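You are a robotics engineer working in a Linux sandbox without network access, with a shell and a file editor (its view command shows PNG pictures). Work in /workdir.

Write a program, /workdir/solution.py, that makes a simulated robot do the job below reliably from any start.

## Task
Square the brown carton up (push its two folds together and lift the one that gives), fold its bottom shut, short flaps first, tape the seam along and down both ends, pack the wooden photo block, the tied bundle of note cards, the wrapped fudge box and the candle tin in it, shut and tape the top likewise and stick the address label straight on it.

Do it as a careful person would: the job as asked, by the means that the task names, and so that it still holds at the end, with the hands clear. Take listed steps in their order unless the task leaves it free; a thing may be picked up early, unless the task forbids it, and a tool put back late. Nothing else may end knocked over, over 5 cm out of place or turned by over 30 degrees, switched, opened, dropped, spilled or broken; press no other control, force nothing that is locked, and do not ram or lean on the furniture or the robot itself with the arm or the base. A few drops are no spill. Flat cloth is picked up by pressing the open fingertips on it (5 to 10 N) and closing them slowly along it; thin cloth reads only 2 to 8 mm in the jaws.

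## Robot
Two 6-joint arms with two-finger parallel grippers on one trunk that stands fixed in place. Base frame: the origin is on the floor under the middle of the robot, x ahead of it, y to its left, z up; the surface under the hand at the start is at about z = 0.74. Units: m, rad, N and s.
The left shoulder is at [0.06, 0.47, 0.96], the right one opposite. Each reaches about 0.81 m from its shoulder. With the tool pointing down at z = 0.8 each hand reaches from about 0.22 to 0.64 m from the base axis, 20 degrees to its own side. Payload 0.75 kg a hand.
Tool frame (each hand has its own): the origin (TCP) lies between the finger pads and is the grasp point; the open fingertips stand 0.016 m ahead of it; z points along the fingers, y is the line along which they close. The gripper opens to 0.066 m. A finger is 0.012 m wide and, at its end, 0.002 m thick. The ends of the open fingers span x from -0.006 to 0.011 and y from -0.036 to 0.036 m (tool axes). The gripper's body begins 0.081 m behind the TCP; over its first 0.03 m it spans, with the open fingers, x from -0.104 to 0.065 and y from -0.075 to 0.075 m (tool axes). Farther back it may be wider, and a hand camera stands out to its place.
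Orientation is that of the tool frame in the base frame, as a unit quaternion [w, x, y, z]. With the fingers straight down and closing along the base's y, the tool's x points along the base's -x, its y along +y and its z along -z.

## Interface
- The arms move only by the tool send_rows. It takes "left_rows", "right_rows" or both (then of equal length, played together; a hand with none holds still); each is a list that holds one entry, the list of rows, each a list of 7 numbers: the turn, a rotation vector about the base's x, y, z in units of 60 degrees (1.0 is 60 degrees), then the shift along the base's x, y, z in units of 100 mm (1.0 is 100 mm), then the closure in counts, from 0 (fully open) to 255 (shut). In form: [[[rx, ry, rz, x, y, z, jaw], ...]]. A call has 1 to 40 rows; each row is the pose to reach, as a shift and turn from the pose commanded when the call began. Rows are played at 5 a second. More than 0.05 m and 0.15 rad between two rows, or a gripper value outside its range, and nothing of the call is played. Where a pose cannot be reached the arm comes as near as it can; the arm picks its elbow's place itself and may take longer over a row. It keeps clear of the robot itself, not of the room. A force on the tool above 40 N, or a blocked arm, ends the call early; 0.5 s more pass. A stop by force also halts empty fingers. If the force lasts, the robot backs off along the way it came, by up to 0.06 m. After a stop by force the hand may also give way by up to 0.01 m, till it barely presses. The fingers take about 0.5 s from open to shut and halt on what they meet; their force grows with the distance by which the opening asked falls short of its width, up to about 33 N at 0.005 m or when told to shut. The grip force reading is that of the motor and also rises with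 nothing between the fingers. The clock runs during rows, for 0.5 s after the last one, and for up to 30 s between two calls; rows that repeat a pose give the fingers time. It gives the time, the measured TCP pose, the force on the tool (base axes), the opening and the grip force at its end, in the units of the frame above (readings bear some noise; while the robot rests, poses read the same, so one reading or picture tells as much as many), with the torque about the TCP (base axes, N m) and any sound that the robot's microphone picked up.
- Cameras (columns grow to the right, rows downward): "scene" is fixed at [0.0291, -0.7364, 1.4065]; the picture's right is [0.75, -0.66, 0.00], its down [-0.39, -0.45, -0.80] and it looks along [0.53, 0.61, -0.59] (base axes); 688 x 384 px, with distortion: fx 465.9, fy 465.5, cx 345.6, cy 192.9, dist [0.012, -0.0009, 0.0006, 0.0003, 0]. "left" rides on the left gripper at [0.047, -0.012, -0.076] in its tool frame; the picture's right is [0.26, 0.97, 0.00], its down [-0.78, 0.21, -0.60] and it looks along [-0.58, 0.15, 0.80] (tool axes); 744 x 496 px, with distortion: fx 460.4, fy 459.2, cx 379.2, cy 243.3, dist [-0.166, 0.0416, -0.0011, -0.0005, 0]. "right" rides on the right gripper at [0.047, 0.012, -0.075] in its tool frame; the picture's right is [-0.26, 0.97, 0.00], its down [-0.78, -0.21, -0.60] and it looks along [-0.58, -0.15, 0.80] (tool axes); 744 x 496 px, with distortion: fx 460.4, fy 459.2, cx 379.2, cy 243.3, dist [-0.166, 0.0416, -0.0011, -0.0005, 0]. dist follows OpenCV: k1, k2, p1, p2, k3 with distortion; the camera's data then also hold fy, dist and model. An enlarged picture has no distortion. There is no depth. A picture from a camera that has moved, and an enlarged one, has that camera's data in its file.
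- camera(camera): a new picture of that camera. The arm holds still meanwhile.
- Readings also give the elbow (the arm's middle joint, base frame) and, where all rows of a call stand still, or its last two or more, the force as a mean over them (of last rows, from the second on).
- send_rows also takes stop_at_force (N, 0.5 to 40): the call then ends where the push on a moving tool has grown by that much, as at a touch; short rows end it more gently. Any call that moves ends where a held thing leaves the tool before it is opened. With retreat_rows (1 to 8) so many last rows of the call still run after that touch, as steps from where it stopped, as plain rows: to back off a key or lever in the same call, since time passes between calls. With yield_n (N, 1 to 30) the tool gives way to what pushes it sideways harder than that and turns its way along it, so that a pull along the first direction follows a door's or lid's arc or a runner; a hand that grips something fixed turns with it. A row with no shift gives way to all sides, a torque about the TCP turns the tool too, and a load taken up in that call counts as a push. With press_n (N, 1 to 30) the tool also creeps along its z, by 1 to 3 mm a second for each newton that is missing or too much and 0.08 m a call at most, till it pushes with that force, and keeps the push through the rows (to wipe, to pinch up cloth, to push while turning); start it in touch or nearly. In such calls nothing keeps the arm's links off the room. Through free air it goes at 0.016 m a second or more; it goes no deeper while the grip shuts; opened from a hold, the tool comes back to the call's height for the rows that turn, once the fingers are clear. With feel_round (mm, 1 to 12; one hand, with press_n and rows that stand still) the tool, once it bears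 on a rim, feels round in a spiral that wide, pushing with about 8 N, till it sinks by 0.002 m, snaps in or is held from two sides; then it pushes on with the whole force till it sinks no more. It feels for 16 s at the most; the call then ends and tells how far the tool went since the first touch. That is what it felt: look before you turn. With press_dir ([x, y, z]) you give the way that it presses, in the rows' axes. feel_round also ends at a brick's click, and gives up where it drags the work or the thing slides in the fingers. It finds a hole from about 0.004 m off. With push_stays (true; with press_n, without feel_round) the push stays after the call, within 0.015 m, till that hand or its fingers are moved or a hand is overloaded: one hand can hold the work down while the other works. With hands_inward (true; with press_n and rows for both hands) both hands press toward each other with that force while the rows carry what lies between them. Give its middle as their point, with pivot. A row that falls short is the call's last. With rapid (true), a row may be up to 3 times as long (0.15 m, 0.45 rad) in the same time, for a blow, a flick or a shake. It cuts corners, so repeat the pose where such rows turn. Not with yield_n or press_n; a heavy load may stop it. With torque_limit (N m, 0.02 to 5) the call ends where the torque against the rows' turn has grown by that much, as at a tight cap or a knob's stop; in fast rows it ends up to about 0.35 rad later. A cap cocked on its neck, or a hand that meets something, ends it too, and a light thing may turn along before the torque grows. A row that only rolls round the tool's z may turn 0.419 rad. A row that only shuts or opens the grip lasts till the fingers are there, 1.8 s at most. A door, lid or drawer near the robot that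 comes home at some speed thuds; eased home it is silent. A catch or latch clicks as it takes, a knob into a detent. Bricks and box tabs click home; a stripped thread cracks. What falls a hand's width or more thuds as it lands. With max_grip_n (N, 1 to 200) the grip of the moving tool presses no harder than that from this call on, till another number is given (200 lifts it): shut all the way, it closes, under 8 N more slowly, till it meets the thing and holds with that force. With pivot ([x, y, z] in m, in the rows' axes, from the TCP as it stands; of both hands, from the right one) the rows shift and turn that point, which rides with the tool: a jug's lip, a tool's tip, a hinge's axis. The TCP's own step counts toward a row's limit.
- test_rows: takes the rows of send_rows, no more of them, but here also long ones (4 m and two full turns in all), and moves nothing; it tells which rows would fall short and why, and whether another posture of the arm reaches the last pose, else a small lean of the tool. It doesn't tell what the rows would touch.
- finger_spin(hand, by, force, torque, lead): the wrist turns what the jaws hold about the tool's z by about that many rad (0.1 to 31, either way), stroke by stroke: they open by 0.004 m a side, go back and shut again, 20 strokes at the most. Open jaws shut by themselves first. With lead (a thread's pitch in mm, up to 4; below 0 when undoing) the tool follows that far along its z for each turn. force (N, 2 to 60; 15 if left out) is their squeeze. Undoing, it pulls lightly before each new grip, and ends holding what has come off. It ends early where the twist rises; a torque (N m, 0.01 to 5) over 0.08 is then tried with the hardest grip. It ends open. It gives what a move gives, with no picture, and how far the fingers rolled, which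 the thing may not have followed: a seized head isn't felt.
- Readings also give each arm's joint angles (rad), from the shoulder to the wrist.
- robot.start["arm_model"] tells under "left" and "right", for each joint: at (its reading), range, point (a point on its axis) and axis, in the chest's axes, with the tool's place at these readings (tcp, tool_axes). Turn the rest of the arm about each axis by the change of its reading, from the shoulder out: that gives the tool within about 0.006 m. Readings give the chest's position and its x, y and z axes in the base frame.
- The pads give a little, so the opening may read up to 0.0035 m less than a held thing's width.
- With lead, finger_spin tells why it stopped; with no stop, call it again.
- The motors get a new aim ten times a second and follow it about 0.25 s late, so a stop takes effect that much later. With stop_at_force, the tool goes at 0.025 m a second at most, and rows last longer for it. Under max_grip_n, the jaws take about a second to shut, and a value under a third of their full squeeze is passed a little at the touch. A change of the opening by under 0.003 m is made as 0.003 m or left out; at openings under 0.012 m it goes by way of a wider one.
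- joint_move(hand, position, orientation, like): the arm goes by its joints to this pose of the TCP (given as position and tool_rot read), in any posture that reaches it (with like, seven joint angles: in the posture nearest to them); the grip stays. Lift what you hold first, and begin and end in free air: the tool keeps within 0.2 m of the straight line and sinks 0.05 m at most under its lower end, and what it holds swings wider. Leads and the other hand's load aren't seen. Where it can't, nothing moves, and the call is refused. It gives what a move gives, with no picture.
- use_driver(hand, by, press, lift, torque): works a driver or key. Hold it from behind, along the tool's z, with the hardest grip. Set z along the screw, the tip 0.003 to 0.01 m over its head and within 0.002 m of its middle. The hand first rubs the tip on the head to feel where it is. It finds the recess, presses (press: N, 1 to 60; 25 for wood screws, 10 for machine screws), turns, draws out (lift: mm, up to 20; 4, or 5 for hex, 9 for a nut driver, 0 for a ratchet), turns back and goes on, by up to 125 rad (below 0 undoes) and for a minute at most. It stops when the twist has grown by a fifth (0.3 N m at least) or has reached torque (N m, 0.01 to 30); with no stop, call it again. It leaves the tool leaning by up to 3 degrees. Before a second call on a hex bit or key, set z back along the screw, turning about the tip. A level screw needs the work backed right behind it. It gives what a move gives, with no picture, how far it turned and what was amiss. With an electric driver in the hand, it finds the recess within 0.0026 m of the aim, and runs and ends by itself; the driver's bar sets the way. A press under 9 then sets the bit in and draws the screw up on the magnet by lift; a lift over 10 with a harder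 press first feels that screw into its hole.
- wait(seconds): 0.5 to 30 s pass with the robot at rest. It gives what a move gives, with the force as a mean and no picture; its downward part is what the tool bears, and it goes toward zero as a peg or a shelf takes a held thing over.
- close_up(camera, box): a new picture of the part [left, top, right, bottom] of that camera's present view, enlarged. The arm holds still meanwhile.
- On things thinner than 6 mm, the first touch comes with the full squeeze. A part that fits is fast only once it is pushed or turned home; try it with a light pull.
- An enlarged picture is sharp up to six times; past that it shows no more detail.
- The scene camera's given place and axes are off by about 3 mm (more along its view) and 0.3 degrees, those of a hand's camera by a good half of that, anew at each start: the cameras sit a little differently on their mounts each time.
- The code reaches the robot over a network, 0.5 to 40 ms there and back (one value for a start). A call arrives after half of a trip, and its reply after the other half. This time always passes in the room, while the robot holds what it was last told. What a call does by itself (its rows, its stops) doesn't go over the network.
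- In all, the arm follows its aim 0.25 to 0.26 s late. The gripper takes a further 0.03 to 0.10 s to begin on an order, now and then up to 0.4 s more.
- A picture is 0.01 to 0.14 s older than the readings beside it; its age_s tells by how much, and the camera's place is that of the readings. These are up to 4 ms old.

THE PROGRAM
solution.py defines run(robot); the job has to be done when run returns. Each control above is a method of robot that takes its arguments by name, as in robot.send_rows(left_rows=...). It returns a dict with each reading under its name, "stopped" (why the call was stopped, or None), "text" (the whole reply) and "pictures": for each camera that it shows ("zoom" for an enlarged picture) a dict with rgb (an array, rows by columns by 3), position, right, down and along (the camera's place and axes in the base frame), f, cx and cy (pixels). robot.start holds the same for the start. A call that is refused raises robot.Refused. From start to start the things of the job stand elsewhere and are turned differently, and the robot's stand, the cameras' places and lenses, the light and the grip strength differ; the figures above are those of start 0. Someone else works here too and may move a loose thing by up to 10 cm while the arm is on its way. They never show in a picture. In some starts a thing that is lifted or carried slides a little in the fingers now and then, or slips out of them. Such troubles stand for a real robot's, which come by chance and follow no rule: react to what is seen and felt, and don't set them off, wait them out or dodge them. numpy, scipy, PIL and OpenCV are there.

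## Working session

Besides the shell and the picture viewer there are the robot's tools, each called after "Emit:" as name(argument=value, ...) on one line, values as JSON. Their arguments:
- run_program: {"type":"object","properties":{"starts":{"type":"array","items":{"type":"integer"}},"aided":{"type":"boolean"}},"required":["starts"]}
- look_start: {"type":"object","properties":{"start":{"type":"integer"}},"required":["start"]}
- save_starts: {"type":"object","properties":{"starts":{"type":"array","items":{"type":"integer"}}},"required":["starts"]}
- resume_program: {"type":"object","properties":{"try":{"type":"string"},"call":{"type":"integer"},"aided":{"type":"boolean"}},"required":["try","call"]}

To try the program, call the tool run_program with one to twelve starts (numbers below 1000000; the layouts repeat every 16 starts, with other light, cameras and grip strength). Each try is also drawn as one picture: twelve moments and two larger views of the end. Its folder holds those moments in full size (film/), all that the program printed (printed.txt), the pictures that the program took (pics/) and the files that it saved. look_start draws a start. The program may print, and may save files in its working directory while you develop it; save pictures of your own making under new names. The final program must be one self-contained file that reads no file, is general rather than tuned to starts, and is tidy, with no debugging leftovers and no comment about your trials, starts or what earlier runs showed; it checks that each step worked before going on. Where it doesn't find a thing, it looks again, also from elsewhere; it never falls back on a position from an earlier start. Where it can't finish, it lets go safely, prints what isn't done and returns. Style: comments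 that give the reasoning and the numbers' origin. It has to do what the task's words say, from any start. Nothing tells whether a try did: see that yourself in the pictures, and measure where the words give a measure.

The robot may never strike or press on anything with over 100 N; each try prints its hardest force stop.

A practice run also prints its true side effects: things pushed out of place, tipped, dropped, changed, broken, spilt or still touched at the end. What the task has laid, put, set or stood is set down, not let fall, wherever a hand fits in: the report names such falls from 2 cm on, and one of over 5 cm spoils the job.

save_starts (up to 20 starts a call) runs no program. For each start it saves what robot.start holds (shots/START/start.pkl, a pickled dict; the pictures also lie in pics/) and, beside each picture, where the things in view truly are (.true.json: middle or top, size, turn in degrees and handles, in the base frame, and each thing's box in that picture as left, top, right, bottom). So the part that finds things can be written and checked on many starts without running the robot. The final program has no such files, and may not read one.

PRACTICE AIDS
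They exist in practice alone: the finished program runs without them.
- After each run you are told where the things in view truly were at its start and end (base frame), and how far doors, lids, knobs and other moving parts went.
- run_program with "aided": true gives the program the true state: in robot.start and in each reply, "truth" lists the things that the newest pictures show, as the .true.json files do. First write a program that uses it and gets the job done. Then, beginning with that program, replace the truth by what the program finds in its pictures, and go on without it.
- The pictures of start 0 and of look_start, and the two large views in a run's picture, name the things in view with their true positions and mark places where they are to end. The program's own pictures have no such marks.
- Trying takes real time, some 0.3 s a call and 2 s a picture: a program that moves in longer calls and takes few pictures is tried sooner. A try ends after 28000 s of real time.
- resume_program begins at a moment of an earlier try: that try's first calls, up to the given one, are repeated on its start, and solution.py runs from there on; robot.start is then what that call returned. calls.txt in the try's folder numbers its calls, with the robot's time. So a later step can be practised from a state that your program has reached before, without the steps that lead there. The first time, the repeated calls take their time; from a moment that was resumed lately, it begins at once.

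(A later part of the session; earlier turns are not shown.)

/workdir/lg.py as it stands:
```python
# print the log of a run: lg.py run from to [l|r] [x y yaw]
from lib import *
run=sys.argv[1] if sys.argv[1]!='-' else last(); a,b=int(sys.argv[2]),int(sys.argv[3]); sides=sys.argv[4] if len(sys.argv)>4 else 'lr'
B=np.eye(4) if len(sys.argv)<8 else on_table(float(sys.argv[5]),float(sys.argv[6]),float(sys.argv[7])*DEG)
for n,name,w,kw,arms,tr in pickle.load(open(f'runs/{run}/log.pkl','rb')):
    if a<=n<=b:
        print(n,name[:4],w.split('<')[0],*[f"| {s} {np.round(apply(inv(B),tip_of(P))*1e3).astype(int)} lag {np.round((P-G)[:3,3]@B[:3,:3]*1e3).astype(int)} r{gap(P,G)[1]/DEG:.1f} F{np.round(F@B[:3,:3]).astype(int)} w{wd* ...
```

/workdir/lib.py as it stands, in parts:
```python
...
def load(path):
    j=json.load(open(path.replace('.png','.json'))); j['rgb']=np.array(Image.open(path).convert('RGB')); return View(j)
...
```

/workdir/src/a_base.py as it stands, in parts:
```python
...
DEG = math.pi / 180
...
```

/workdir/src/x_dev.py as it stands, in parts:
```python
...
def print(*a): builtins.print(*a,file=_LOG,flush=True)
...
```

```bash
cd /workdir && python3 lg.py 100_start51 137 174 r | cut -c1-200; python3 lg.py 100_start51 541 582 r | cut -c1-200
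```

```text
137 came view | r [ 284 -340 1009] lag [0 0 1] r0.4 F[0 2 2] w66
138 send drag_flat | r [ 335 -319  785] lag [-1 -1 -1] r0.3 F[-3 -1  0] w66
139 send drag_flat | r [ 330 -321  751] lag [-5 -3  5] r0.7 F[-10  -7  37] w65
140 send shove | r [ 330 -322  752] lag [-42 -42   6] r5.8 F[-1 -2  5] w66
141 join jump | r [ 330 -322  752] lag [0 0 0] r0.0 F[-1  0  3] w66
142 join jump | r [ 338 -317  767] lag [ 0  0 -1] r0.2 F[ 1  1 -3] w66
143 send park | r [ 338 -317  767] lag [0 0 0] r0.2 F[ 1  0 -3] w66
144 send view | r [ 283 -344 1008] lag [ 0 -1 -1] r0.2 F[2 1 3] w66
145 came view | r [ 283 -344 1008] lag [ 0 -1 -1] r0.2 F[2 1 3] w66
146 send drag_flat | r [ 335 -316  784] lag [-1  1 -2] r0.2 F[-3 -1  1] w66
147 send drag_flat | r [ 330 -320  752] lag [-6 -3  6] r1.1 F[-2 -2  6] w66
148 join jump | r [ 330 -320  752] lag [0 0 0] r0.1 F[-1 -1  4] w66
149 join jump | r [ 339 -315  768] lag [0 0 0] r0.2 F[ 1  0 -3] w66
150 send park | r [ 340 -315  768] lag [0 0 1] r0.2 F[ 1  1 -2] w66
151 send view | r [ 284 -343 1010] lag [ 0 -2  2] r0.4 F[2 1 2] w66
152 came view | r [ 284 -343 1010] lag [ 0 -2  2] r0.4 F[2 1 2] w66
153 send drag_flat | r [ 338 -316  784] lag [ 0  0 -2] r0.1 F[-4 -1  2] w66
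154 send drag_flat | r [ 331 -319  751] lag [-6 -3  5] r0.9 F[-9 -6 36] w65
155 send shove | r [ 336 -316  752] lag [-36 -36   6] r5.9 F[4 3 1] w66
156 join jump | r [ 336 -316  752] lag [0 0 0] r0.0 F[4 3 1] w66
157 join jump | r [ 343 -312  767] lag [-1 -1  0] r0.2 F[ 2  2 -2] w66
158 send view | r [ 286 -341 1008] lag [ 1 -1 -1] r0.5 F[2 0 1] w66
159 came view | r [ 286 -341 1008] lag [ 1 -1 -1] r0.5 F[2 0 1] w66
160 send drag_flat | r [ 343 -313  785] lag [ 0 -1 -1] r0.2 F[-4 -1  1] w66
161 send drag_flat | r [ 337 -315  751] lag [-6 -4  5] r0.8 F[-10  -8  36] w65
162 send shove | r [ 342 -312  752] lag [-30 -32   6] r5.5 F[5 3 0] w66
163 join jump | r [ 342 -312  752] lag [0 0 0] r0.0 F[5 2 2] w66
164 join jump | r [ 348 -309  767] lag [-2 -2 -1] r0.4 F[ 2  0 -3] w66
165 send park | r [ 349 -309  768] lag [-1 -1  0] r0.3 F[ 2  0 -4] w66
166 send view | r [ 291 -336 1009] lag [0 0 0] r0.5 F[3 1 2] w66
167 came view | r [ 291 -336 1009] lag [0 0 0] r0.5 F[3 1 2] w66
168 send drag_flat | r [ 348 -309  785] lag [-1  1 -1] r0.2 F[-5 -1  1] w66
169 send drag_flat | r [ 343 -310  751] lag [-5 -1  5] r0.8 F[-9 -5 35] w66
170 send shove | r [ 374 -284  751] lag [ 2 -4  5] r0.6 F[-10  -9  27] w65
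171 send settle | r [ 375 -283  751] lag [ 3 -3  5] r0.5 F[-12 -12  34] w65
172 send drag_flat | r [ 372 -278  796] lag [0 2 0] r0.2 F[ 0 -1 -3] w66
173 send view | r [ 319 -304 1010] lag [0 0 1] r0.4 F[2 2 1] w66
174 came view | r [ 319 -304 1010] lag [0 0 1] r0.4 F[2 2 1] w66
541 came pick_up | r [ 560 -321  821] lag [-1  1  1] r0.3 F[1 1 2] w66
542 send pick_up | r [ 550 -239  778] lag [3 2 0] r0.2 F[-7 -3  1] w66
543 send settle | r [ 552 -240  777] lag [ 5  2 -1] r0.5 F[ 6  1 -2] w66
544 send settle | r [ 546 -240  775] lag [-1  1 -3] r0.1 F[ 9  2 -2] w66
545 send pick_up | r [ 543 -241  749] lag [-3  0  1] r0.3 F[ 0 -1  1] w66
546 send pick_up | r [ 543 -241  748] lag [-3  0  0] r0.2 F[ 0 -1  4] w53
547 send pick_up | r [ 538 -243  770] lag [-8 -2 -8] r1.4 F[ 5  1 -3] w53
548 send move_ware | r [ 579 -315  877] lag [-1 -1 -1] r0.4 F[-1  0 -4] w53
549 send move_ware | r [ 509 -168  977] lag [-4  0 -1] r0.4 F[ 0  0 -3] w53
550 send move_ware | r [354  -1 849] lag [ 0 -1  6] r1.1 F[2 2 1] w53
551 send move_ware | r [332  10 780] lag [ 0 -2  2] r0.3 F[1 1 1] w53
552 send put_down | r [330   9 768] lag [-1 -3 -2] r0.6 F[-4 -4  0] w53
553 send settle | r [333  12 768] lag [ 0  0 -2] r0.3 F[-4 -7  0] w53
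554 send put_down | r [334  15 759] lag [2 2 0] r0.7 F[-1 -1  0] w53
555 send settle | r [333  12 757] lag [ 1  0 -2] r0.3 F[ 4  5 -3] w53
556 send put_down | r [331  12 750] lag [-1  0  2] r0.3 F[-2 -4  2] w53
557 send release | r [331  12 747] lag [-1  0 -1] r0.3 F[-5 -8  2] w60
558 send put_down | r [330  11 778] lag [-2  0 -5] r0.6 F[ 2  0 -2] w60
559 send pick_up | r [363 -19 844] lag [-1  1 -4] r0.6 F[ 5  7 -1] w60
560 send pick_up | r [363 -20 845] lag [-1  0 -3] r0.6 F[ 6  8 -2] w66
561 came pick_up | r [363 -20 845] lag [-1  0 -3] r0.6 F[ 6  8 -2] w66
562 send pick_up | r [331  15 778] lag [0 1 0] r0.3 F[-4 -8  1] w66
563 send pick_up | r [330  14 747] lag [ 0  0 -1] r0.2 F[ 0 -1  2] w66
564 send pick_up | r [330  13 746] lag [-1  0 -2] r0.3 F[ 0 -3  3] w51
565 send pick_up | r [331  16 776] lag [ 0  2 -2] r0.4 F[ 2  3 -3] w51
566 send pack | r [330  14 872] lag [ 0  0 -6] r0.4 F[ 0  0 -2] w51
567 send pack | r [ 396 -274  985] lag [ 0 -1 -1] r0.4 F[4 3 1] w51
568 send pack | r [ 396 -275  885] lag [ 0 -3  0] r0.3 F[1 1 1] w51
569 send settle | r [ 395 -276  883] lag [-1 -3 -3] r0.7 F[-2 -2  0] w51
570 send settle | r [ 395 -273  883] lag [-1 -1 -2] r0.3 F[-1 -1 -4] w51
571 send pack | r [ 405 -272  813] lag [ 8  1 15] r2.2 F[-6 -5 29] w51
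572 send put_down | r [ 406 -274  790] lag [10 -1 12] r1.8 F[-4 -4 26] w51
573 send release | r [ 407 -272  791] lag [11  0 13] r2.3 F[-3 -4 23] w58
574 send put_down | r [ 396 -268  812] lag [0 5 0] r0.4 F[-1  0 -2] w60
575 send pack | r [ 393 -269  886] lag [-3  3  0] r0.8 F[ 0  0 -3] w60
576 send view | r [ 295 -361 1056] lag [-1 -1  2] r0.5 F[3 2 2] w60
577 send view | r [ 296 -363 1056] lag [ 0 -2  2] r0.8 F[ 2 -2  2] w66
578 came view | r [ 296 -363 1056] lag [ 0 -2  2] r0.8 F[ 2 -2  2] w66
579 send view | r [ 295 -363 1055] lag [ 0 -2  1] r0.7 F[ 1 -3  2] w66
580 came view | r [ 295 -363 1055] lag [ 0 -2  1] r0.7 F[ 1 -3  2] w66
581 send park | r [ 271 -581 1043] lag [ 1 -1 -1] r0.5 F[-3  2 -3] w66
582 send pick_up | r [ 271 -583 1044] lag [ 1 -3  0] r0.4 F[-1  1  0] w66
```

```bash
cd /workdir && cat src/d_arm.py
```

```text
# A soft joint comes to rest short of its aim: by its friction (rad, against the way it last moved) and by its
# share of the weight (rad per N m). Both are this arm type's figures, from commanded against read angles.
FRICTION_LAG = vec(4.3, 11.0, 9.3, 3.5, 2.7, 5.5) * 1e-3
WEIGHT_LAG = vec(0.0, 2.0, 2.1, 12.0, 7.7, 0.0) * 1e-3
SOFTNESS = vec(13.5, 4.0, 4.5, 13.0, 6.0, 50.0) * 1e-3  # rad per N m that a joint gives under a push


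def at_tip(p, R):
    """The tool pose that puts the fingertips at p."""
    return pose(p - R[:, 2] * TIP, R)


def tip_of(T):
    return T[:3, 3] + T[:3, 2] * TIP


def hand_at(p, toward_x, toward_y, closing):
    """The fingertips at p, pointing down, with the hand leaning toward x and y by these angles (degrees)."""
    return at_tip(vec(*p), aim(-vec(math.tan(toward_x * DEG), math.tan(toward_y * DEG), 1), closing))


def joint_gap(a, b):
    """The length of a move by the joints; the first three carry the hand farther."""
    return np.abs((b - a) * vec(1.6, 1.6, 1.6, 1, 1, 1)).max(-1)


def joint_line(a, b, step=0.12):
    """Joint angles from a (left out) to b, by default in steps that fit a row each."""
    return np.linspace(a, b, max(1, math.ceil(joint_gap(a, b) / step)) + 1)[1:]


def quaternion(R):
    x, y, z, w = Rotation.from_matrix(R).as_quat()
    return [float(w), float(x), float(y), float(z)]


class Arm:
    """One arm. `read` and `cmd` are in the motors' terms; `pose` and `goal` are true poses in the room."""

    def __init__(self, side, start):
        self.side = side
        self.motors, self.chain = (Chain(start["arm_model"][side], np.array(start["chest position"]), side)
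                                   for _ in range(2))  # as the readings have it, and as it truly stands
        self.offset = np.zeros(6)  # true minus read joint angles, found by calibration
        self.way = np.zeros(6)  # -1..1: the way each joint last moved
        self.trim = np.zeros(6)  # what settling has added to the command
        self.carry()
        self.relax()
        self.jaw = OPEN
        self.astray = True  # the robot's commanded pose is known only roughly; at the start the arm has sagged from it
        self.take(start)
        self.mount = inv(self.read) @ View(start["pictures"][side]).T
        self.rest()

    def take(self, reply):
        s = self.side
        w, x, y, z = reply[s + "_tool_rot"]
        self.read = pose(reply[s + "_position"], Rotation.from_quat([x, y, z, w]).as_matrix())
        joints = np.delete(np.array(reply[s + "_joint angles"]), 2) * self.chain.sign
        self.flip = joints[4] < 0
        q = self.motors.ik(self.read, self.flip)
        self.q_read = joints if q is None or np.abs(q - joints).max() > 0.02 else q
        self.force = np.array(reply[s + "_contact_force"])
        self.torque = np.array(reply[s + "_ft_torque"])
        self.width = reply[s + "_gripper_width"]

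    @property
    def q(self):
        return self.q_read + self.offset

    @property
    def pose(self):
        return self.chain.fk(self.q)

    @property
    def tip(self):
        return tip_of(self.pose)

    @property
    def lag(self):
        """How far the tool is from where it was sent."""
        return self.pose[:3, 3] - self.goal[:3, 3]

    def rest(self):
        """The commanded pose is the measured one, as after a stop."""
        self.cmd, self.goal, self.q_goal = self.read.copy(), self.pose, self.q
        self.way, self.trim = np.zeros(6), np.zeros(6)

    def ease(self, T, flip=False):
        """How far the joints stay from their limits at this pose (rad); below 0 it is out of reach."""
        q = self.chain.ik(T, flip)
        return -1.0 if q is None else min(self.chain.margin(q - self.offset), abs(q[4]) - 0.15)

    def skin(self, q, width):
        """Points on the hand, on what it holds and round the forearm, which is about 0.07 m thick."""
        elbow, wrist, T, axes = self.chain.links(q)
        forearm = np.linspace(wrist, elbow, 7)[:, None] + 0.038 * np.array([-Z, axes[1], -axes[1]])
        return np.r_[apply(T, np.r_[HAND_SKIN, finger_skin(width), self.held]), forearm.reshape(-1, 3)]

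    @property
    def solids(self):
        elbow, wrist, T, _ = self.chain.links(self.q)
        back, half, thick = np.transpose(FINGER)
        fingers = [block(-np.interp(b, back, half), np.interp(b, back, half),
                         *sorted(side * (self.width / 2 + vec(0, np.interp(b, back, thick)))), TIP - b, TIP - b + 0.023)
                   for b in (0.023, 0.046, 0.069, 0.092) for side in (-1, 1)]
        return put(HAND + fingers, T) + [rod(wrist, elbow, 0.04), rod(elbow, self.chain.shoulder, 0.045)]

    def carry(self, thing=None, grasp=np.eye(4), load=0.0):
        """Note what the hand holds, the tool's pose in that thing's axes, and its mass."""
        self.thing, self.grasp, self.load = thing, grasp, load
        parts = put(thing.parts, inv(grasp)) if thing else []
        self.held = np.concatenate([part.skin(0.03) for part in parts] or [np.zeros((0, 3))])
        self.load_at = self.held.mean(0) if thing else np.zeros(3)

    @property
    def cargo(self):
        return put(self.thing.parts, self.pose @ inv(self.grasp)) if self.thing else []

    def relax(self):
        self.push, self.push_at = np.zeros(3), vec(0, 0, TIP)  # the force that the tool is to exert, and where

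    def command(self, T):
        """The motor angles to ask for so that the tool comes to rest at the true pose T."""
        q = self.chain.ik(T, self.flip)
        if q is None or self.chain.margin(q - self.offset) < -0.1:
            raise Failed(f"the {self.side} arm can't reach {np.round(T[:3, 3], 3)}")
        self.way = np.clip(self.way + (q - self.q_goal) / 0.003, -1, 1)
        self.trim *= np.exp(-np.abs(q - self.q_goal) / 0.1)
        self.goal, self.q_goal = T, q
        sag = WEIGHT_LAG * self.chain.weight_torques(q, self.load, self.load_at)
        give = SOFTNESS * self.chain.push_torques(q, self.push, self.push_at)
        q = q - self.offset - sag + give + FRICTION_LAG * self.way + self.trim
        return np.clip(q, self.chain.low + 0.01, self.chain.high - 0.01)


class Rig:
    """The robot: both arms, moved by true poses, and the cameras."""

    def __init__(self, robot):
        self.robot = robot
        self.left, self.right = self.arms = [Arm(side, robot.start) for side in SIDES]
        self.heard = ""  # the sounds of the last call

    def call(self, name, **args):
        try:
            reply = getattr(self.robot, name)(**args)
        except self.robot.Refused as why:
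            raise Failed(f"the robot refuses a call ({why})") from why
        self.heard = "".join(row for row in reply["text"].split("\n") if row.startswith("heard"))
        if "left_position" in reply:
            for arm in self.arms:
                arm.take(reply)
        return reply

    def play(self, paths, jaws=None, pushes=None, **options):
        """Move arms along lists of true poses, together; `jaws` gives new openings, `pushes` a push for each pose."""
        count = max(len(p) for p in paths.values())
        jaws = {arm: (jaws or {}).get(arm, arm.jaw) for arm in paths}
        steps = []
        last = {arm: arm.cmd for arm in paths}
        for i in range(count):
            for arm in pushes or ():
                arm.push = pushes[arm][i]
            to = {arm: arm.motors.fk(arm.command(p[min(i, len(p) - 1)])) for arm, p in paths.items()}
            # A row may be 0.05 m and 0.15 rad long.
            n = max(len(line(last[arm], to[arm], 0.048, 0.145)) for arm in paths)
            steps += [{arm: blend(last[arm], to[arm], (k + 1) / n) for arm in paths} for k in range(n)]
            last = to
        for i in range(0, len(steps), 40):
            args = {}
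            for arm in paths:
                rows = [np.r_[rotvec(s[arm][:3, :3] @ arm.cmd[:3, :3].T) / (60 * DEG),
                              (s[arm][:3, 3] - arm.cmd[:3, 3]) * 10, round(255 * (1 - jaws[arm] / OPEN))].tolist()
                        for s in steps[i:i + 40]]
                args[arm.side + "_rows"] = [rows]
            reply = self.call("send_rows", **args, **options)
            for arm in paths:
                arm.cmd, arm.jaw = steps[i:i + 40][-1][arm], jaws[arm]
            self.check(reply)

    def check(self, reply):
        if reply["stopped"] or "out of reach" in reply["text"]:
            for arm in self.arms:
                arm.rest()
                arm.astray = True
            raise Failed(f"a move ended early: {reply['stopped'] or 'out of reach'}")

    def go(self, arm, *poses, step=0.025, turn=0.1, jaw=None, **options):
        """Straight lines through the poses."""
        path = []
        for T in poses:
            path += line(path[-1] if path else arm.goal, T, step, turn)
        self.play({arm: path}, None if jaw is None else {arm: jaw}, **options)

    def both(self, left, right, step=0.025, turn=0.1, jaws=None, **options):
        goals = dict(zip(self.arms, (left, right)))
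        n = max(len(line(arm.goal, T, step, turn)) for arm, T in goals.items())
        self.play({arm: [blend(arm.goal, T, (i + 1) / n) for i in range(n)] for arm, T in goals.items()},
                  jaws, **options)

    def shift(self, arm, d, **options):
        self.go(arm, shifted(arm.goal, d), **options)

    def grip(self, arm, jaw, **options):
        self.play({arm: [arm.goal]}, {arm: jaw}, **options)

    def swing(self, arm, T):
        """Through free air by the joints, which keeps off the wrist's singular line."""
        q = arm.chain.ik(T, arm.flip)
        if q is None:
            raise Failed(f"the {arm.side} arm can't reach {np.round(T[:3, 3], 3)}")
        self.play({arm: [arm.chain.fk(p) for p in joint_line(arm.q_goal, q)]})

    def jump(self, arm, q):
        """A short joint_move. It can bend the wrist the other way, and it sets the commanded pose anew."""
        before, arm.flip = arm.flip, q[4] < 0
        try:
            asked = arm.command(arm.chain.fk(q))
        finally:
            arm.flip = before
        T, like = arm.motors.fk(asked), np.insert(asked * arm.chain.sign, 2, 0).tolist()
        reply = self.call("joint_move", hand=arm.side, position=T[:3, 3].tolist(), orientation=quaternion(T[:3, :3]), like=like)
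        arm.cmd, arm.astray = T, False
        self.check(reply)

    def regain(self):
        """Make sure that the commanded poses are known. Where that is refused, the measured pose is near enough."""
        for arm in self.arms:
            if arm.astray:
                try:
                    self.jump(arm, arm.q - vec(0, 0.05, 0, 0, 0, 0))
                except Failed:
                    arm.rest()

    def settle(self, *arms, within=0.0015, tries=2):
        """In free air: trim the command until the readings say that the tool is at its goal."""
        for _ in range(tries):
            off = [arm for arm in arms if np.linalg.norm(arm.lag) > within]
            if not off:
                return
            for arm in off:
                miss = np.clip(arm.q_goal - arm.q, -0.04, 0.04)
                # A joint that must turn back has to cross its friction band first.
                back = (miss * arm.way < 0) & (np.abs(miss) > 0.002)
                arm.trim += np.where(miss * arm.way < 0, 0, 0.8 * miss)
                arm.way = np.where(back, 0.8 * np.sign(miss), arm.way)
            self.play({arm: [arm.goal] for arm in off})

    def look(self, source):
        """A picture from an arm's camera or, with None, from the scene camera; a hand's has its true pose."""
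        name = source.side if source else "scene"
        return self.placed(View(self.call("camera", camera=name)["pictures"][name]), source)

    def zoom(self, source, box):
        reply = self.call("close_up", camera=source.side if source else "scene", box=[int(b) for b in box])
        return self.placed(View(reply["pictures"]["zoom"]), source)

    def placed(self, view, source):
        view.arm = source
        if source:
            view.q_read, view.width = source.q_read.copy(), source.width
            view.T = source.pose @ source.mount
        return view
```

```bash
cd /workdir && cat runs/100_start57/out.txt | cut -c1-250 | sed -n 9,110p; cat > df.py <<'E'
from lib import *
for f in sorted(glob.glob('runs/1*/log.pkl')+glob.glob('runs/09*/log.pkl')):
    L=pickle.load(open(f,'rb')); out=[]
    for i,(n,name,w,kw,arms,tr) in enumerate(L):
        if w.startswith('shove<drag_flat'):
            p,g,F,wd=L[i-1][4][1]; out.append(f"lag {(p-g)[2,3]*1e3:.0f} F {F[2]:.0f} lean {math.acos(-p[2,2])/DEG:.0f} r {np.hypot(*(p[:2,3]-[.06,-.47])):.2f}")
    print(f[5:16],out)
E
python3 df.py
```

```text
== mark 1 call 55 t 139
   touch_table done, cpu 1
== mark 2 call 80 t 183
    {'flat': [0.38, -0.06, -90.0, -65.0], 'work': [0.36, 0.0, -50.0], 'turn': [0.375, -0.04, -90.0], 'pack': [0.36, -0.27, -50.0]} 0.25000000000000006 0.35600000000000026
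   plan_spots done, cpu 9
== mark 3 call 80 t 183
[82]   saw fudge box [ 0.346  0.184 23.188] sup 0.91 col 0.81 err [5.8 3.1] 0.2 @confirm<pick_up<move_ware
[85]   left holds fudge box w=0.0497
[97]   saw note cards [ 0.448  0.133 -8.912] sup 0.90 col 0.84 err [5.  3.9] 0.1 @confirm<pick_up<move_ware
[102]   left holds note cards w=0.0515
[113]   saw photo block [  0.357   0.096 -86.52 ] sup 0.90 col 0.26 err [4.9 3. ] 0.5 @confirm<pick_up<move_ware
[116]   left holds photo block w=0.0536
[127] spy  [  0.408  -0.099 -90.   ] lw=2
   clear_table done, cpu 5
== mark 4 call 127 t 259
[131]   saw flat carton [  0.457  -0.168 -88.957] sup 0.56 col 0.82 @confirm<see_flat<drag_flat
[138]   saw flat carton [  0.386  -0.05  -91.085] sup 0.51 col 0.81 @confirm<see_flat<drag_flat
[177]   saw box [ 0.378 -0.041] [-102.   94.   -1.   -0.    0.   -0.] sup 0.87 err [7.4 5.1] 0.4 | lw=94 @find<see_box<open_carton
[178] spy  [   0.371   -0.046 -102.   ] lw=94
   square_up done, cpu 5
== mark 5 call 178 t 376
[192]   saw box [ 0.36  -0.001] [-51.  91.  -1.  -1.   1.  -1.] sup 0.86 err [6.7 0.1] 0.1 | lw=91 @find<see_box<pull_box
[193] spy  [  0.353  -0.001 -51.   ] lw=91
   bring_to_work done, cpu 3
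== mark 6 call 193 t 426
[208]   saw box [ 0.358 -0.001] [-52.  90.  88.  90.   1.  -1.] sup 0.86 err [ 6.9 -0.3] 0.2 | lb=88 lw=89 rb=88 @find<see_box<fold_short_flaps
[227]   saw box [ 0.355 -0.002] [-49.  89.  88.  90.  54.  53.] sup 0.94 err [7.4 0.5] 0.1 | bb=52 fb=52 lb=88 lw=89 rb=88 @find<see_box<fold_long_flaps
[228] spy  [  0.348  -0.002 -49.   ] bb=52 fb=52 lb=88 lw=89 rb=88
   shut_flaps done, cpu 8
== mark 7 call 228 t 558
[232]   saw tape gun [ 0.599 -0.442 16.61 ] sup 0.91 col 2.43 err [ 6.9 -2.6] -0.4 @confirm<take_gun<tape_once
[239]   right holds tape gun w=0.023
[247]   saw box [ 0.356 -0.001] [-49.  90.  87.  90.  53.  53.] sup 0.89 err [7.6 0.7] -0.1 | bb=52 fb=52 lb=88 lw=89 rb=88 @find<see_box<lay_tape
[253]   gun roller off [ 1.  -5.6 -2.8] w=0.022
[260] ! ['heard: rip'] @ roll_tape<lay_tape
[276] ! ['heard: snap, rip'] @ roll_tape<lay_tape
[277] ! ['heard: rip'] @ roll_tape<lay_tape
[305] ! ['heard: snap'] @ roll_tape<lay_tape
[319]   NOT box [0.326 0.044] [-48.  90.  90.  90.  90.  90.] sup 0.46 err [ 29.3 -24.4] 0.4 | bb=90 fb=90 lb=90 lw=89 rb=90 @find<see_box<check_tape
[321]   NOT box [0.264 0.111] [-48.  90.  90.  90.  90.  90.] sup 0.44 err [-32.5  43.2] 0.3 | bb=90 fb=90 lb=90 lw=89 rb=90 @find<see_box<check_tape
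[323]   NOT box [0.265 0.111] [-48.  90.  90.  90.  90.  90.] sup 0.44 err [-32.5  42.9] 0.3 | bb=90 fb=90 lb=90 lw=89 rb=90 @find<see_box<check_tape
[323] RETRY: the box can't be made out
[327]   saw tape gun [ 0.608 -0.444 16.389] sup 0.93 col 2.48 err [ 7.2 -0.3] 0.4 @confirm<take_gun<tape_once
[334]   right holds tape gun w=0.023
[342]   NOT box [0.365 0.002] [-47.  90.  90.  90.  90.  90.] sup 0.35 err [ 67.8 -65.9] 0.7 | bb=90 fb=90 lb=90 lw=89 rb=90 @find<see_box<lay_tape
[344]   NOT box [0.279 0.096] [-47.  90.  90.  90.  90.  90.] sup 0.57 err [-18.4  28.5] 0.6 | bb=90 fb=90 lb=90 lw=89 rb=90 @find<see_box<lay_tape
[346]   NOT box [0.279 0.096] [-47.  90.  90.  90.  90.  90.] sup 0.58 err [-17.7  27.7] 0.6 | bb=90 fb=90 lb=90 lw=89 rb=90 @find<see_box<lay_tape
[346] RETRY: the box can't be made out
[359]   saw tape gun [ 0.611 -0.452 15.798] sup 0.91 col 2.43 err [ 6.8 -2.5] -0.2 @confirm<take_gun<tape_once
[366]   right holds tape gun w=0.023
[374]   NOT box [0.364 0.003] [-47.  90.  90.  90.  90.  90.] sup 0.36 err [ 66.8 -65.2] 0.7 | bb=90 fb=90 lb=90 lw=89 rb=90 @find<see_box<lay_tape
[376]   saw box [0.273 0.102] [-48.  90.  90.  90.  90.  90.] sup 0.59 err [-23.6  33.6] 0.5 | bb=90 fb=90 lb=90 lw=89 rb=90 @find<see_box<lay_tape
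[382]   gun roller off [-1.6 -6.5 -4.2] w=0.022
[392] RETRY: the tape doesn't take on the box's end
[402] FAILED NoRoom('there is no room or reach for moving the box') ['tape_seam:2393', 'attempt:1463', 'tape_once:2383', 'slide_box:2071', 'plan_stage:1694']
090_start34 ['lag 6 F 24 lean 1 r 0.53']
090_start35 []
090_start36 ['lag 5 F 28 lean 1 r 0.42']
090_start37 ['lag 7 F 28 lean 0 r 0.45']
090_start38 ['lag 6 F 27 lean 1 r 0.42']
090_start39 ['lag 7 F 26 lean 1 r 0.47']
090_start40 ['lag 7 F 24 lean 0 r 0.49']
090_start43 ['lag 6 F 23 lean 1 r 0.56']
090_start44 []
090_start45 ['lag 4 F 25 lean 1 r 0.44']
090_start46 []
090_start47 ['lag 6 F 24 lean 0 r 0.43']
091_start37 []
092_start37 []
093_start37 []
094_start37 []
095_start37 []
096_start37 []
097_start47 []
098_start34 ['lag 6 F 23 lean 1 r 0.53']
099_start37 []
100_start48 ['lag 5 F 27 lean 0 r 0.42']
100_start49 ['lag 7 F 26 lean 0 r 0.48']
100_start50 ['lag 6 F 25 lean 1 r 0.52']
100_start51 ['lag 5 F 37 lean 1 r 0.31', 'lag 5 F 36 lean 1 r 0.31', 'lag 5 F 36 lean 1 r 0.32', 'lag 5 F 35 lean 1 r 0.33']
100_start52 ['lag 5 F 28 lean 1 r 0.43', 'lag 5 F 33 lean 1 r 0.36', 'lag 6 F 29 lean 0 r 0.40']
100_start53 ['lag 7 F 26 lean 0 r 0.45']
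100_start55 ['lag 7 F 25 lean 0 r 0.47']
100_start57 ['lag 6 F 26 lean 1 r 0.49']
100_start58 ['lag 4 F 23 lean 0 r 0.47', 'lag 5 F 25 lean 1 r 0.44']
100_start60 ['lag 6 F 29 lean 1 r 0.40', 'lag 6 F 35 lean 0 r 0.37', 'lag 6 F 31 lean 1 r 0.37']
100_start62 []
100_start63 []
```

```bash
cd /workdir && cat src/k_tape.py
```

```text
ROLLER = vec(0, 0, GUN_AXIS)
GUN_GRIP = at_tip(vec(-0.185, 0.031, GUN_AXIS - 0.017), aim(-Z, -Y))  # on the handle, as near the roll as there is room
GUN_LOAD = 0.6
HANDLE = 0.022

# The roller's way in the box's axes: x, height over the top, the gun's slant, and the face that it presses on. Its
# radius is 0.012 m. A stop is given twice where a face is first met. On the walls the gun slants steeply: the push
# then runs nearly along the handle, which would otherwise rock between the pads before the roller bears enough.
# The far wall is met well under the short flap's crease, whose groove would hold the roller. There the slant also keeps the
# blade off the tape; it bites at about -44 degrees, and with the roller any lower the roll would meet the edge first.
FACES = {None: 0 * X, "near": -X, "top": -Z, "far": X}
UP_THE_END = [(0.14, -0.05, 45, None), (0.1155, -0.05, 48, "near"), (0.1155, -0.046, 54, "near"),
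              (0.1155, -0.022, 56, "near"), (0.1155, 0.0, 56, "near")]
ONTO_THE_TOP = [(0.117, 0.026, 30, None), (0.095, 0.022, 20, None), (0.095, 0.012, 20, "top"), (0.095, 0.012, 20, "top"),
                (0.06, 0.012, 10, "top"), (0.03, 0.012, 3, "top")]
ACROSS_AND_DOWN = [(-0.01, 0.012, -12, "top"), (-0.05, 0.012, -31, "top"), (-0.094, 0.012, -55, "top"),
                   (-0.124, 0.013, -60, None), (-0.124, -0.021, -62, None), (-0.1155, -0.021, -64, "far"),
                   (-0.1155, -0.021, -64, "far"), (-0.1155, -0.035, -64, "far"), (-0.1155, -0.05, -60, "far")]
CUTTING = [(-0.1155, z, slant, "far") for z, last in ((-0.051, -30), (-0.042, -30), (-0.032, -26))
           for slant in range(-50, last + 1, 4)]
AWAY = [(-0.14, -0.05, -38, None), (-0.16, 0.04, -15, None), (-0.05, 0.09, 0, None)]
ROLLER_PUSH = 6  # the tape takes from about 5 N on
ROCKING = 8  # as the handle rocks between the pads, the roller sinks by so many times what the jaws are prised open
READY, SHOWING = (0.2, -0.04, 0, None), (0.19, 0.03, 0, None)
TAPE_WEB = block(0, 0.089, -0.0002, 0.0002, -0.024, 0.024).moved(pose((-0.009, -0.006, GUN_AXIS), rot_z(122 * DEG)))


def gun_at(box, x, z, slant, *_):
    """The gun's pose with its roller over the seam's line. At no slant the handle points straight up."""
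    u = -vec(math.sin(slant * DEG), 0, math.cos(slant * DEG))
    return box.T @ pose((x, 0, box.top + z), np.column_stack([u, cross(-Y, u), -Y])) @ pose(-ROLLER)


def holding_seam(box, z):
    """The left hand's open fingers press both long flaps down, at the end that is taped last."""
    return box.T @ hand_at((-0.06, 0, box.top + z), -20, 0, Y)


def holding_margin(box, x, z):
    """The left hand presses beside the tape's track, leaning out of the gun's way."""
    return box.T @ hand_at((x, 0.057, box.top + z), -15, 40, vec(-1, -0.3, 0))


def gun_sweep(bench, poses):
    return Sweep((Hand(bench.right, G @ GUN_GRIP, HANDLE, True) for G in poses),
                 (part.moved(G) for G in poses for part in bench.gun.parts))


def taping_sweep(bench, box):
    holds = [holding_seam(box, 0), holding_seam(box, 0.07), holding_margin(box, -0.04, 0), holding_margin(box, -0.13, 0.05)]
    return Sweep(Hand(bench.left, T, OPEN) for T in holds) + gun_sweep(
        bench, [gun_at(box, *stop) for stop in [READY] + (UP_THE_END + ONTO_THE_TOP + ACROSS_AND_DOWN)[::2] + CUTTING[5:6] + AWAY])


def raising(lying, ready, x, y, roll):
    """The gun's poses from lying to hanging ready; x, y is where the grip is while the gun is tipped up.

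    Held level, it would twist in the fingers, so its nose stays on the table until it hangs steeply. It is first
    swung to point left, and the hand rolls a little, as that is the way which the wrist's range allows.
    """
    grip, yaw, poses = apply(lying, GUN_GRIP[:3, 3]), place_of(lying)[2], []
    for s in np.linspace(0, 1, 25):
        up = np.interp(s, (0.06, 0.3, 1), (0, 12, 63))
        R = (rot_z(np.interp(s, (0, 0.3, 1), (yaw, 0.45 * yaw + 55 * DEG, 100 * DEG))) @ rot_y(up * DEG) @
             rot_x(-roll * DEG * max(0, 1 - up / 30)))
        p = grip + vec(x - grip[0], y - grip[1], 0) * min(1, 2 * s) - R @ GUN_GRIP[:3, 3]
        if up:
            p[2] = TABLE - 0.008 * R[2, 0]
        poses.append(pose(p, R))
    a, b = apply(poses[-1], GUN_GRIP[:3, 3]), apply(ready, GUN_GRIP[:3, 3])
    turn = math.atan2(ready[1, 2], ready[0, 2]) % (2 * math.pi) - 100 * DEG
    for s in np.linspace(0, 1, 25)[1:]:
        R = rot_z(100 * DEG + turn * s) @ rot_y((63 + 27 * min(1, 2 * s)) * DEG)
        poses.append(pose(a + (b - a) * s + 0.04 * math.sin(math.pi * s) * Z - R @ GUN_GRIP[:3, 3], R))
    return poses


def plan_raising(bench, box):
    arm, ready = bench.right, gun_at(box, *READY)
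    solids = [solid.grown(-0.005) for solid in bench.fixtures(bench.gun)] + box.solids

    def merit(option):
        poses = raising(bench.gun.T, ready, *option)
        first = arm.chain.ik(poses[0] @ GUN_GRIP, True)
        # The forearm's roll starts near its limit, which has to be the one that it then turns away from.
        return -1 if first is None or first[3] < 0 else gun_sweep(bench, poses[:8] + poses[8::3]).merit(solids, ease=0.06)

    options = [(abs(x - 0.42) + abs(y + 0.48) + roll / 50, (x, y, roll))
               for x in (0.38, 0.42) for y in (-0.48, -0.52, -0.57) for roll in (3, 5, 7.5, 10, 13, 16)]
    return choose(options, merit, "raising the tape gun")


def grip_handle(bench, arm, T, flip):
    bench.travel(arm, shifted(T, 0.07 * Z), flip, OPEN)
    bench.settle(arm)
    bench.go(arm, T, step=0.012)
    if arm.lag[2] < 0.006:
        bench.grip(arm, SHUT, max_grip_n=200)
    if abs(arm.width - HANDLE) > 0.005:
        bench.grip(arm, OPEN)
        bench.shift(arm, 0.08 * Z)
        raise Failed("the fingers miss the tape gun's handle")


def take_gun(bench):
    gun, arm, box = bench.gun, bench.right, bench.box
    bench.confirm(gun, bench.view([arm], gun, apply(gun.T, gun.middle), vec(-0.15, 0, 1), 0.33))
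    way = raising(gun.T, gun_at(box, *READY), *plan_raising(bench, box))
    make_room(bench, gun_sweep(bench, way[::2]))
    grip_handle(bench, arm, way[0] @ GUN_GRIP, True)
    bench.hold(arm, gun, GUN_GRIP, 0)
    bench.gun_way = way
    move_gun(bench, range(1, len(way)))


def move_gun(bench, stations):
    """Along a part of the gun's way. The hand bears none of the weight at first, then some, then all."""
    arm = bench.right
    for share, group in itertools.groupby(stations, lambda k: (k >= 2) + (k >= 25)):
        arm.load = GUN_LOAD * share / 2
        bench.play({arm: [bench.gun_way[k] @ arm.grasp for k in group]})


def return_gun(bench):
    """Lay the gun back where it was, by the way it came."""
    arm, way = bench.right, bench.gun_way
    # Only a slide along the handle lasts; a turn in the fingers is undone as the gun comes to lie.
    arm.carry(bench.gun, shifted(GUN_GRIP, (arm.grasp - GUN_GRIP)[0, 3] * X), arm.load)
    station = int(np.argmin([np.dot(gap(arm.goal, G @ arm.grasp), (1, 0.2)) for G in way]))
    bench.travel(arm, way[station] @ arm.grasp, flip=True)
    move_gun(bench, range(station, -1, -1))
    bench.release(arm, OPEN)
    bench.shift(arm, 0.08 * Z, step=0.015)
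    bench.park(arm)


def fetch_gun(bench):
    """A gun that has slipped out comes to lie on its side. From there it is drawn back to its place by the handle."""
    gun, home = bench.gun, place_of(bench.gun_way[0])
    holds = [(abs(lean) / 100 + abs(side) / 30, [Hand(arm, GUN_GRIP @ pose(R=R), OPEN, flip)])
             for arm in bench.arms for flip in (False, True) for lean in (0, -15, 15) for side in (0, -6, 6)
             for turn in (0, math.pi) for R in [rot_y(lean * DEG) @ rot_x(side * DEG) @ rot_z(turn)]]
    for _ in range(6):
        bench.seek(gun)
        if is_at(gun, home, 1.5):
            gun.fallen = False
            return
        (hand,), stations = plan_stage(bench, gun, home, holds)
        bench.park(bench.other(hand.arm))
        grip_handle(bench, hand.arm, gun.T @ hand.T, hand.flip)
        shove(bench, gun, [hand], stations)
        bench.grip(hand.arm, OPEN)
        bench.shift(hand.arm, 0.07 * Z)
    raise Failed("the tape gun doesn't get back to its place")


def see_gun(bench):
    """The gun turns and slides a little in the fingers, and its tape takes only within 0.01 m of the seam's line."""
    box, arm, gun = bench.box, bench.right, bench.gun
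    bench.go(arm, gun_at(box, *SHOWING) @ arm.grasp)
    G, grip = arm.pose @ inv(arm.grasp), arm.grasp[:3, 3]
    pictures = [bench.view([bench.left], gun, apply(G, (-0.06, 0.02, GUN_AXIS)), box.T[:3, :3] @ way, 0.3)
                for way in ((-1, 0, 0.5), (-1, -0.6, 0.6))]

    def moved(p):
        return pose(grip + p[:3], rot(p[3:])) @ pose(-grip)

    fits = [Fit(pictures, lambda p: put(gun.parts + [TAPE_WEB], G @ moved(p)), (slide, 0, 0, 0, turn * DEG, 0),
                (0.015, 0.003, 0.005, 0.04, 0.1, 0.04)) for slide in (0, 0.01, 0.02, 0.03) for turn in range(-9, 10, 3)]
    fit = max(fits, key=lambda fit: fit.support)
    if fit.support < 0.55:
        raise Failed("the tape gun can't be made out in the hand")
    # A hanging gun may not follow a turn of the hand, so the hand is only shifted.
    arm.carry(gun, shifted(arm.grasp, ROLLER - apply(moved(fit.p), ROLLER)), GUN_LOAD)
    arm.held_width = arm.width
    bench.go(arm, gun_at(box, *READY) @ arm.grasp)


def roll_tape(bench, stops, misses):
    """Tells whether tape was heard coming off the roll.

    `misses` tells for each face how far beyond its model the roller comes to rest; it is learnt on the way.
    """
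    arm, box, ripping = bench.right, bench.box, False
    roller = arm.push_at = apply(inv(arm.grasp), ROLLER)
    for x, z, slant, face in stops:
        way = box.T[:3, :3] @ FACES[face]
        arm.push = ROLLER_PUSH * way
        if face in ("near", "far"):
            z += ROCKING * np.clip(arm.width - arm.held_width, 0, 0.003)
        bench.go(arm, shifted(gun_at(box, x, z, slant), misses[face] * way) @ arm.grasp, step=0.008)
        ripping |= "rip" in bench.heard
        beyond = (apply(arm.pose, roller) - apply(arm.goal, roller)) @ way
        if arm.width > arm.held_width + 0.0018:  # the handle prises the jaws open, so the roller does bear
            beyond = min(beyond, 0)
        misses[face] = np.clip(misses[face] + 0.8 * beyond, -0.012, 0.02)
    return ripping


def lay_tape(bench):
    """The left hand holds the flaps shut while the right one rolls tape up one end, along the seam and down the other."""
    left, box, misses = bench.left, bench.box, dict.fromkeys(FACES, 0.0)
    bench.see_box(arms=[left])
    see_gun(bench)
    bench.travel(left, holding_seam(box, 0.07), jaw=OPEN)
    left.push = -14 * Z
    bench.go(left, holding_seam(box, 0.002), step=0.006)
    if not roll_tape(bench, UP_THE_END, misses):
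        roll_tape(bench, [(0.15, -0.002, 25, None), READY], misses)
        left.relax()
        bench.go(left, holding_seam(box, 0.07))
        raise Failed("the tape doesn't take on the box's end")
    box.flaps[:] = 90 * DEG
    roll_tape(bench, ONTO_THE_TOP, misses)
    # The tape now keeps the flaps down. The left hand makes way, but still has to hold the box against the tape's pull.
    left.relax()
    bench.go(left, holding_seam(box, 0.03), shifted(holding_seam(box, 0.05), box.T[:3, :3] @ vec(-0.07, 0.03, 0)))
    bench.swing(left, holding_margin(box, -0.13, 0.05))
    bench.go(left, holding_margin(box, -0.04, 0.03), jaw=SHUT)
    left.push = -14 * Z
    bench.go(left, holding_margin(box, -0.04, 0.002), step=0.008)
    roll_tape(bench, ACROSS_AND_DOWN, misses)
    for stop in CUTTING:
        roll_tape(bench, [stop], misses)
        if "snap" in bench.heard:
            break
    roll_tape(bench, AWAY[:2], misses)
    left.relax()
    bench.shift(left, box.T[:3, :3] @ vec(0, 0.04, 0.04))
    bench.park(left)
    roll_tape(bench, AWAY[2:], misses)
    bench.right.relax()
    box.taped = True


def check_tape(bench):
    """Tape has to show on both sides of the seam all along it, and down to 0.04 m under the top on both ends."""
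    box = bench.box
    pictures = bench.see_box(loose=(2, 3))
    if not box.taped:
        raise Failed("the tape doesn't hold the flaps down")
    parts = {"seam": patch(-0.09, 0.09, -0.006, 0.006, box.top, 10, 2)}
    for arm, side, name in zip(bench.arms, (-1, 1), ("far end", "near end")):
        parts[name] = vec(*[(side * (LONG + CARD / 2), y, box.top - z) for y in (-0.006, 0.006) for z in (0.015, 0.028, 0.04)])
        way = box.T[:3, :3] @ vec(1.3 * side, -0.3, 1)
        pictures.append(bench.view([arm], box, apply(box.T, parts[name].mean(0)), way, 0.3))
    for name, points in parts.items():
        taped = False
        for picture in pictures:
            # The tape's colour is up to three times as deep as that of the card on either side; less where it glares.
            rows = apply(box.T, [points + y * Y for y in (0, -0.048, 0.048)])
            uv, seen = picture.pixels(rows)
            depth = np.linalg.norm(sample(picture.chroma, uv), axis=2)
            hidden = box.solids[0].grown(-0.001).hides(picture.eye, rows[0])
            taped = taped | (seen.all(0) & ~hidden & (depth[0] > 1.15 * depth[1:].max(0)))
        if taped.mean() < 0.8:
            raise Failed(f"the tape isn't on the {name}")


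def tape_once(bench):
    if not is_at(bench.box, bench.spots["work"], 3):
        slide_box(bench, bench.spots["work"])
    make_room(bench, taping_sweep(bench, bench.box))
    bench.park(bench.left)
    take_gun(bench)
    lay_tape(bench)
    bench.attempt(empty_hands)
    check_tape(bench)


def tape_seam(bench):
    bench.attempt(tape_once, tries=5)
```

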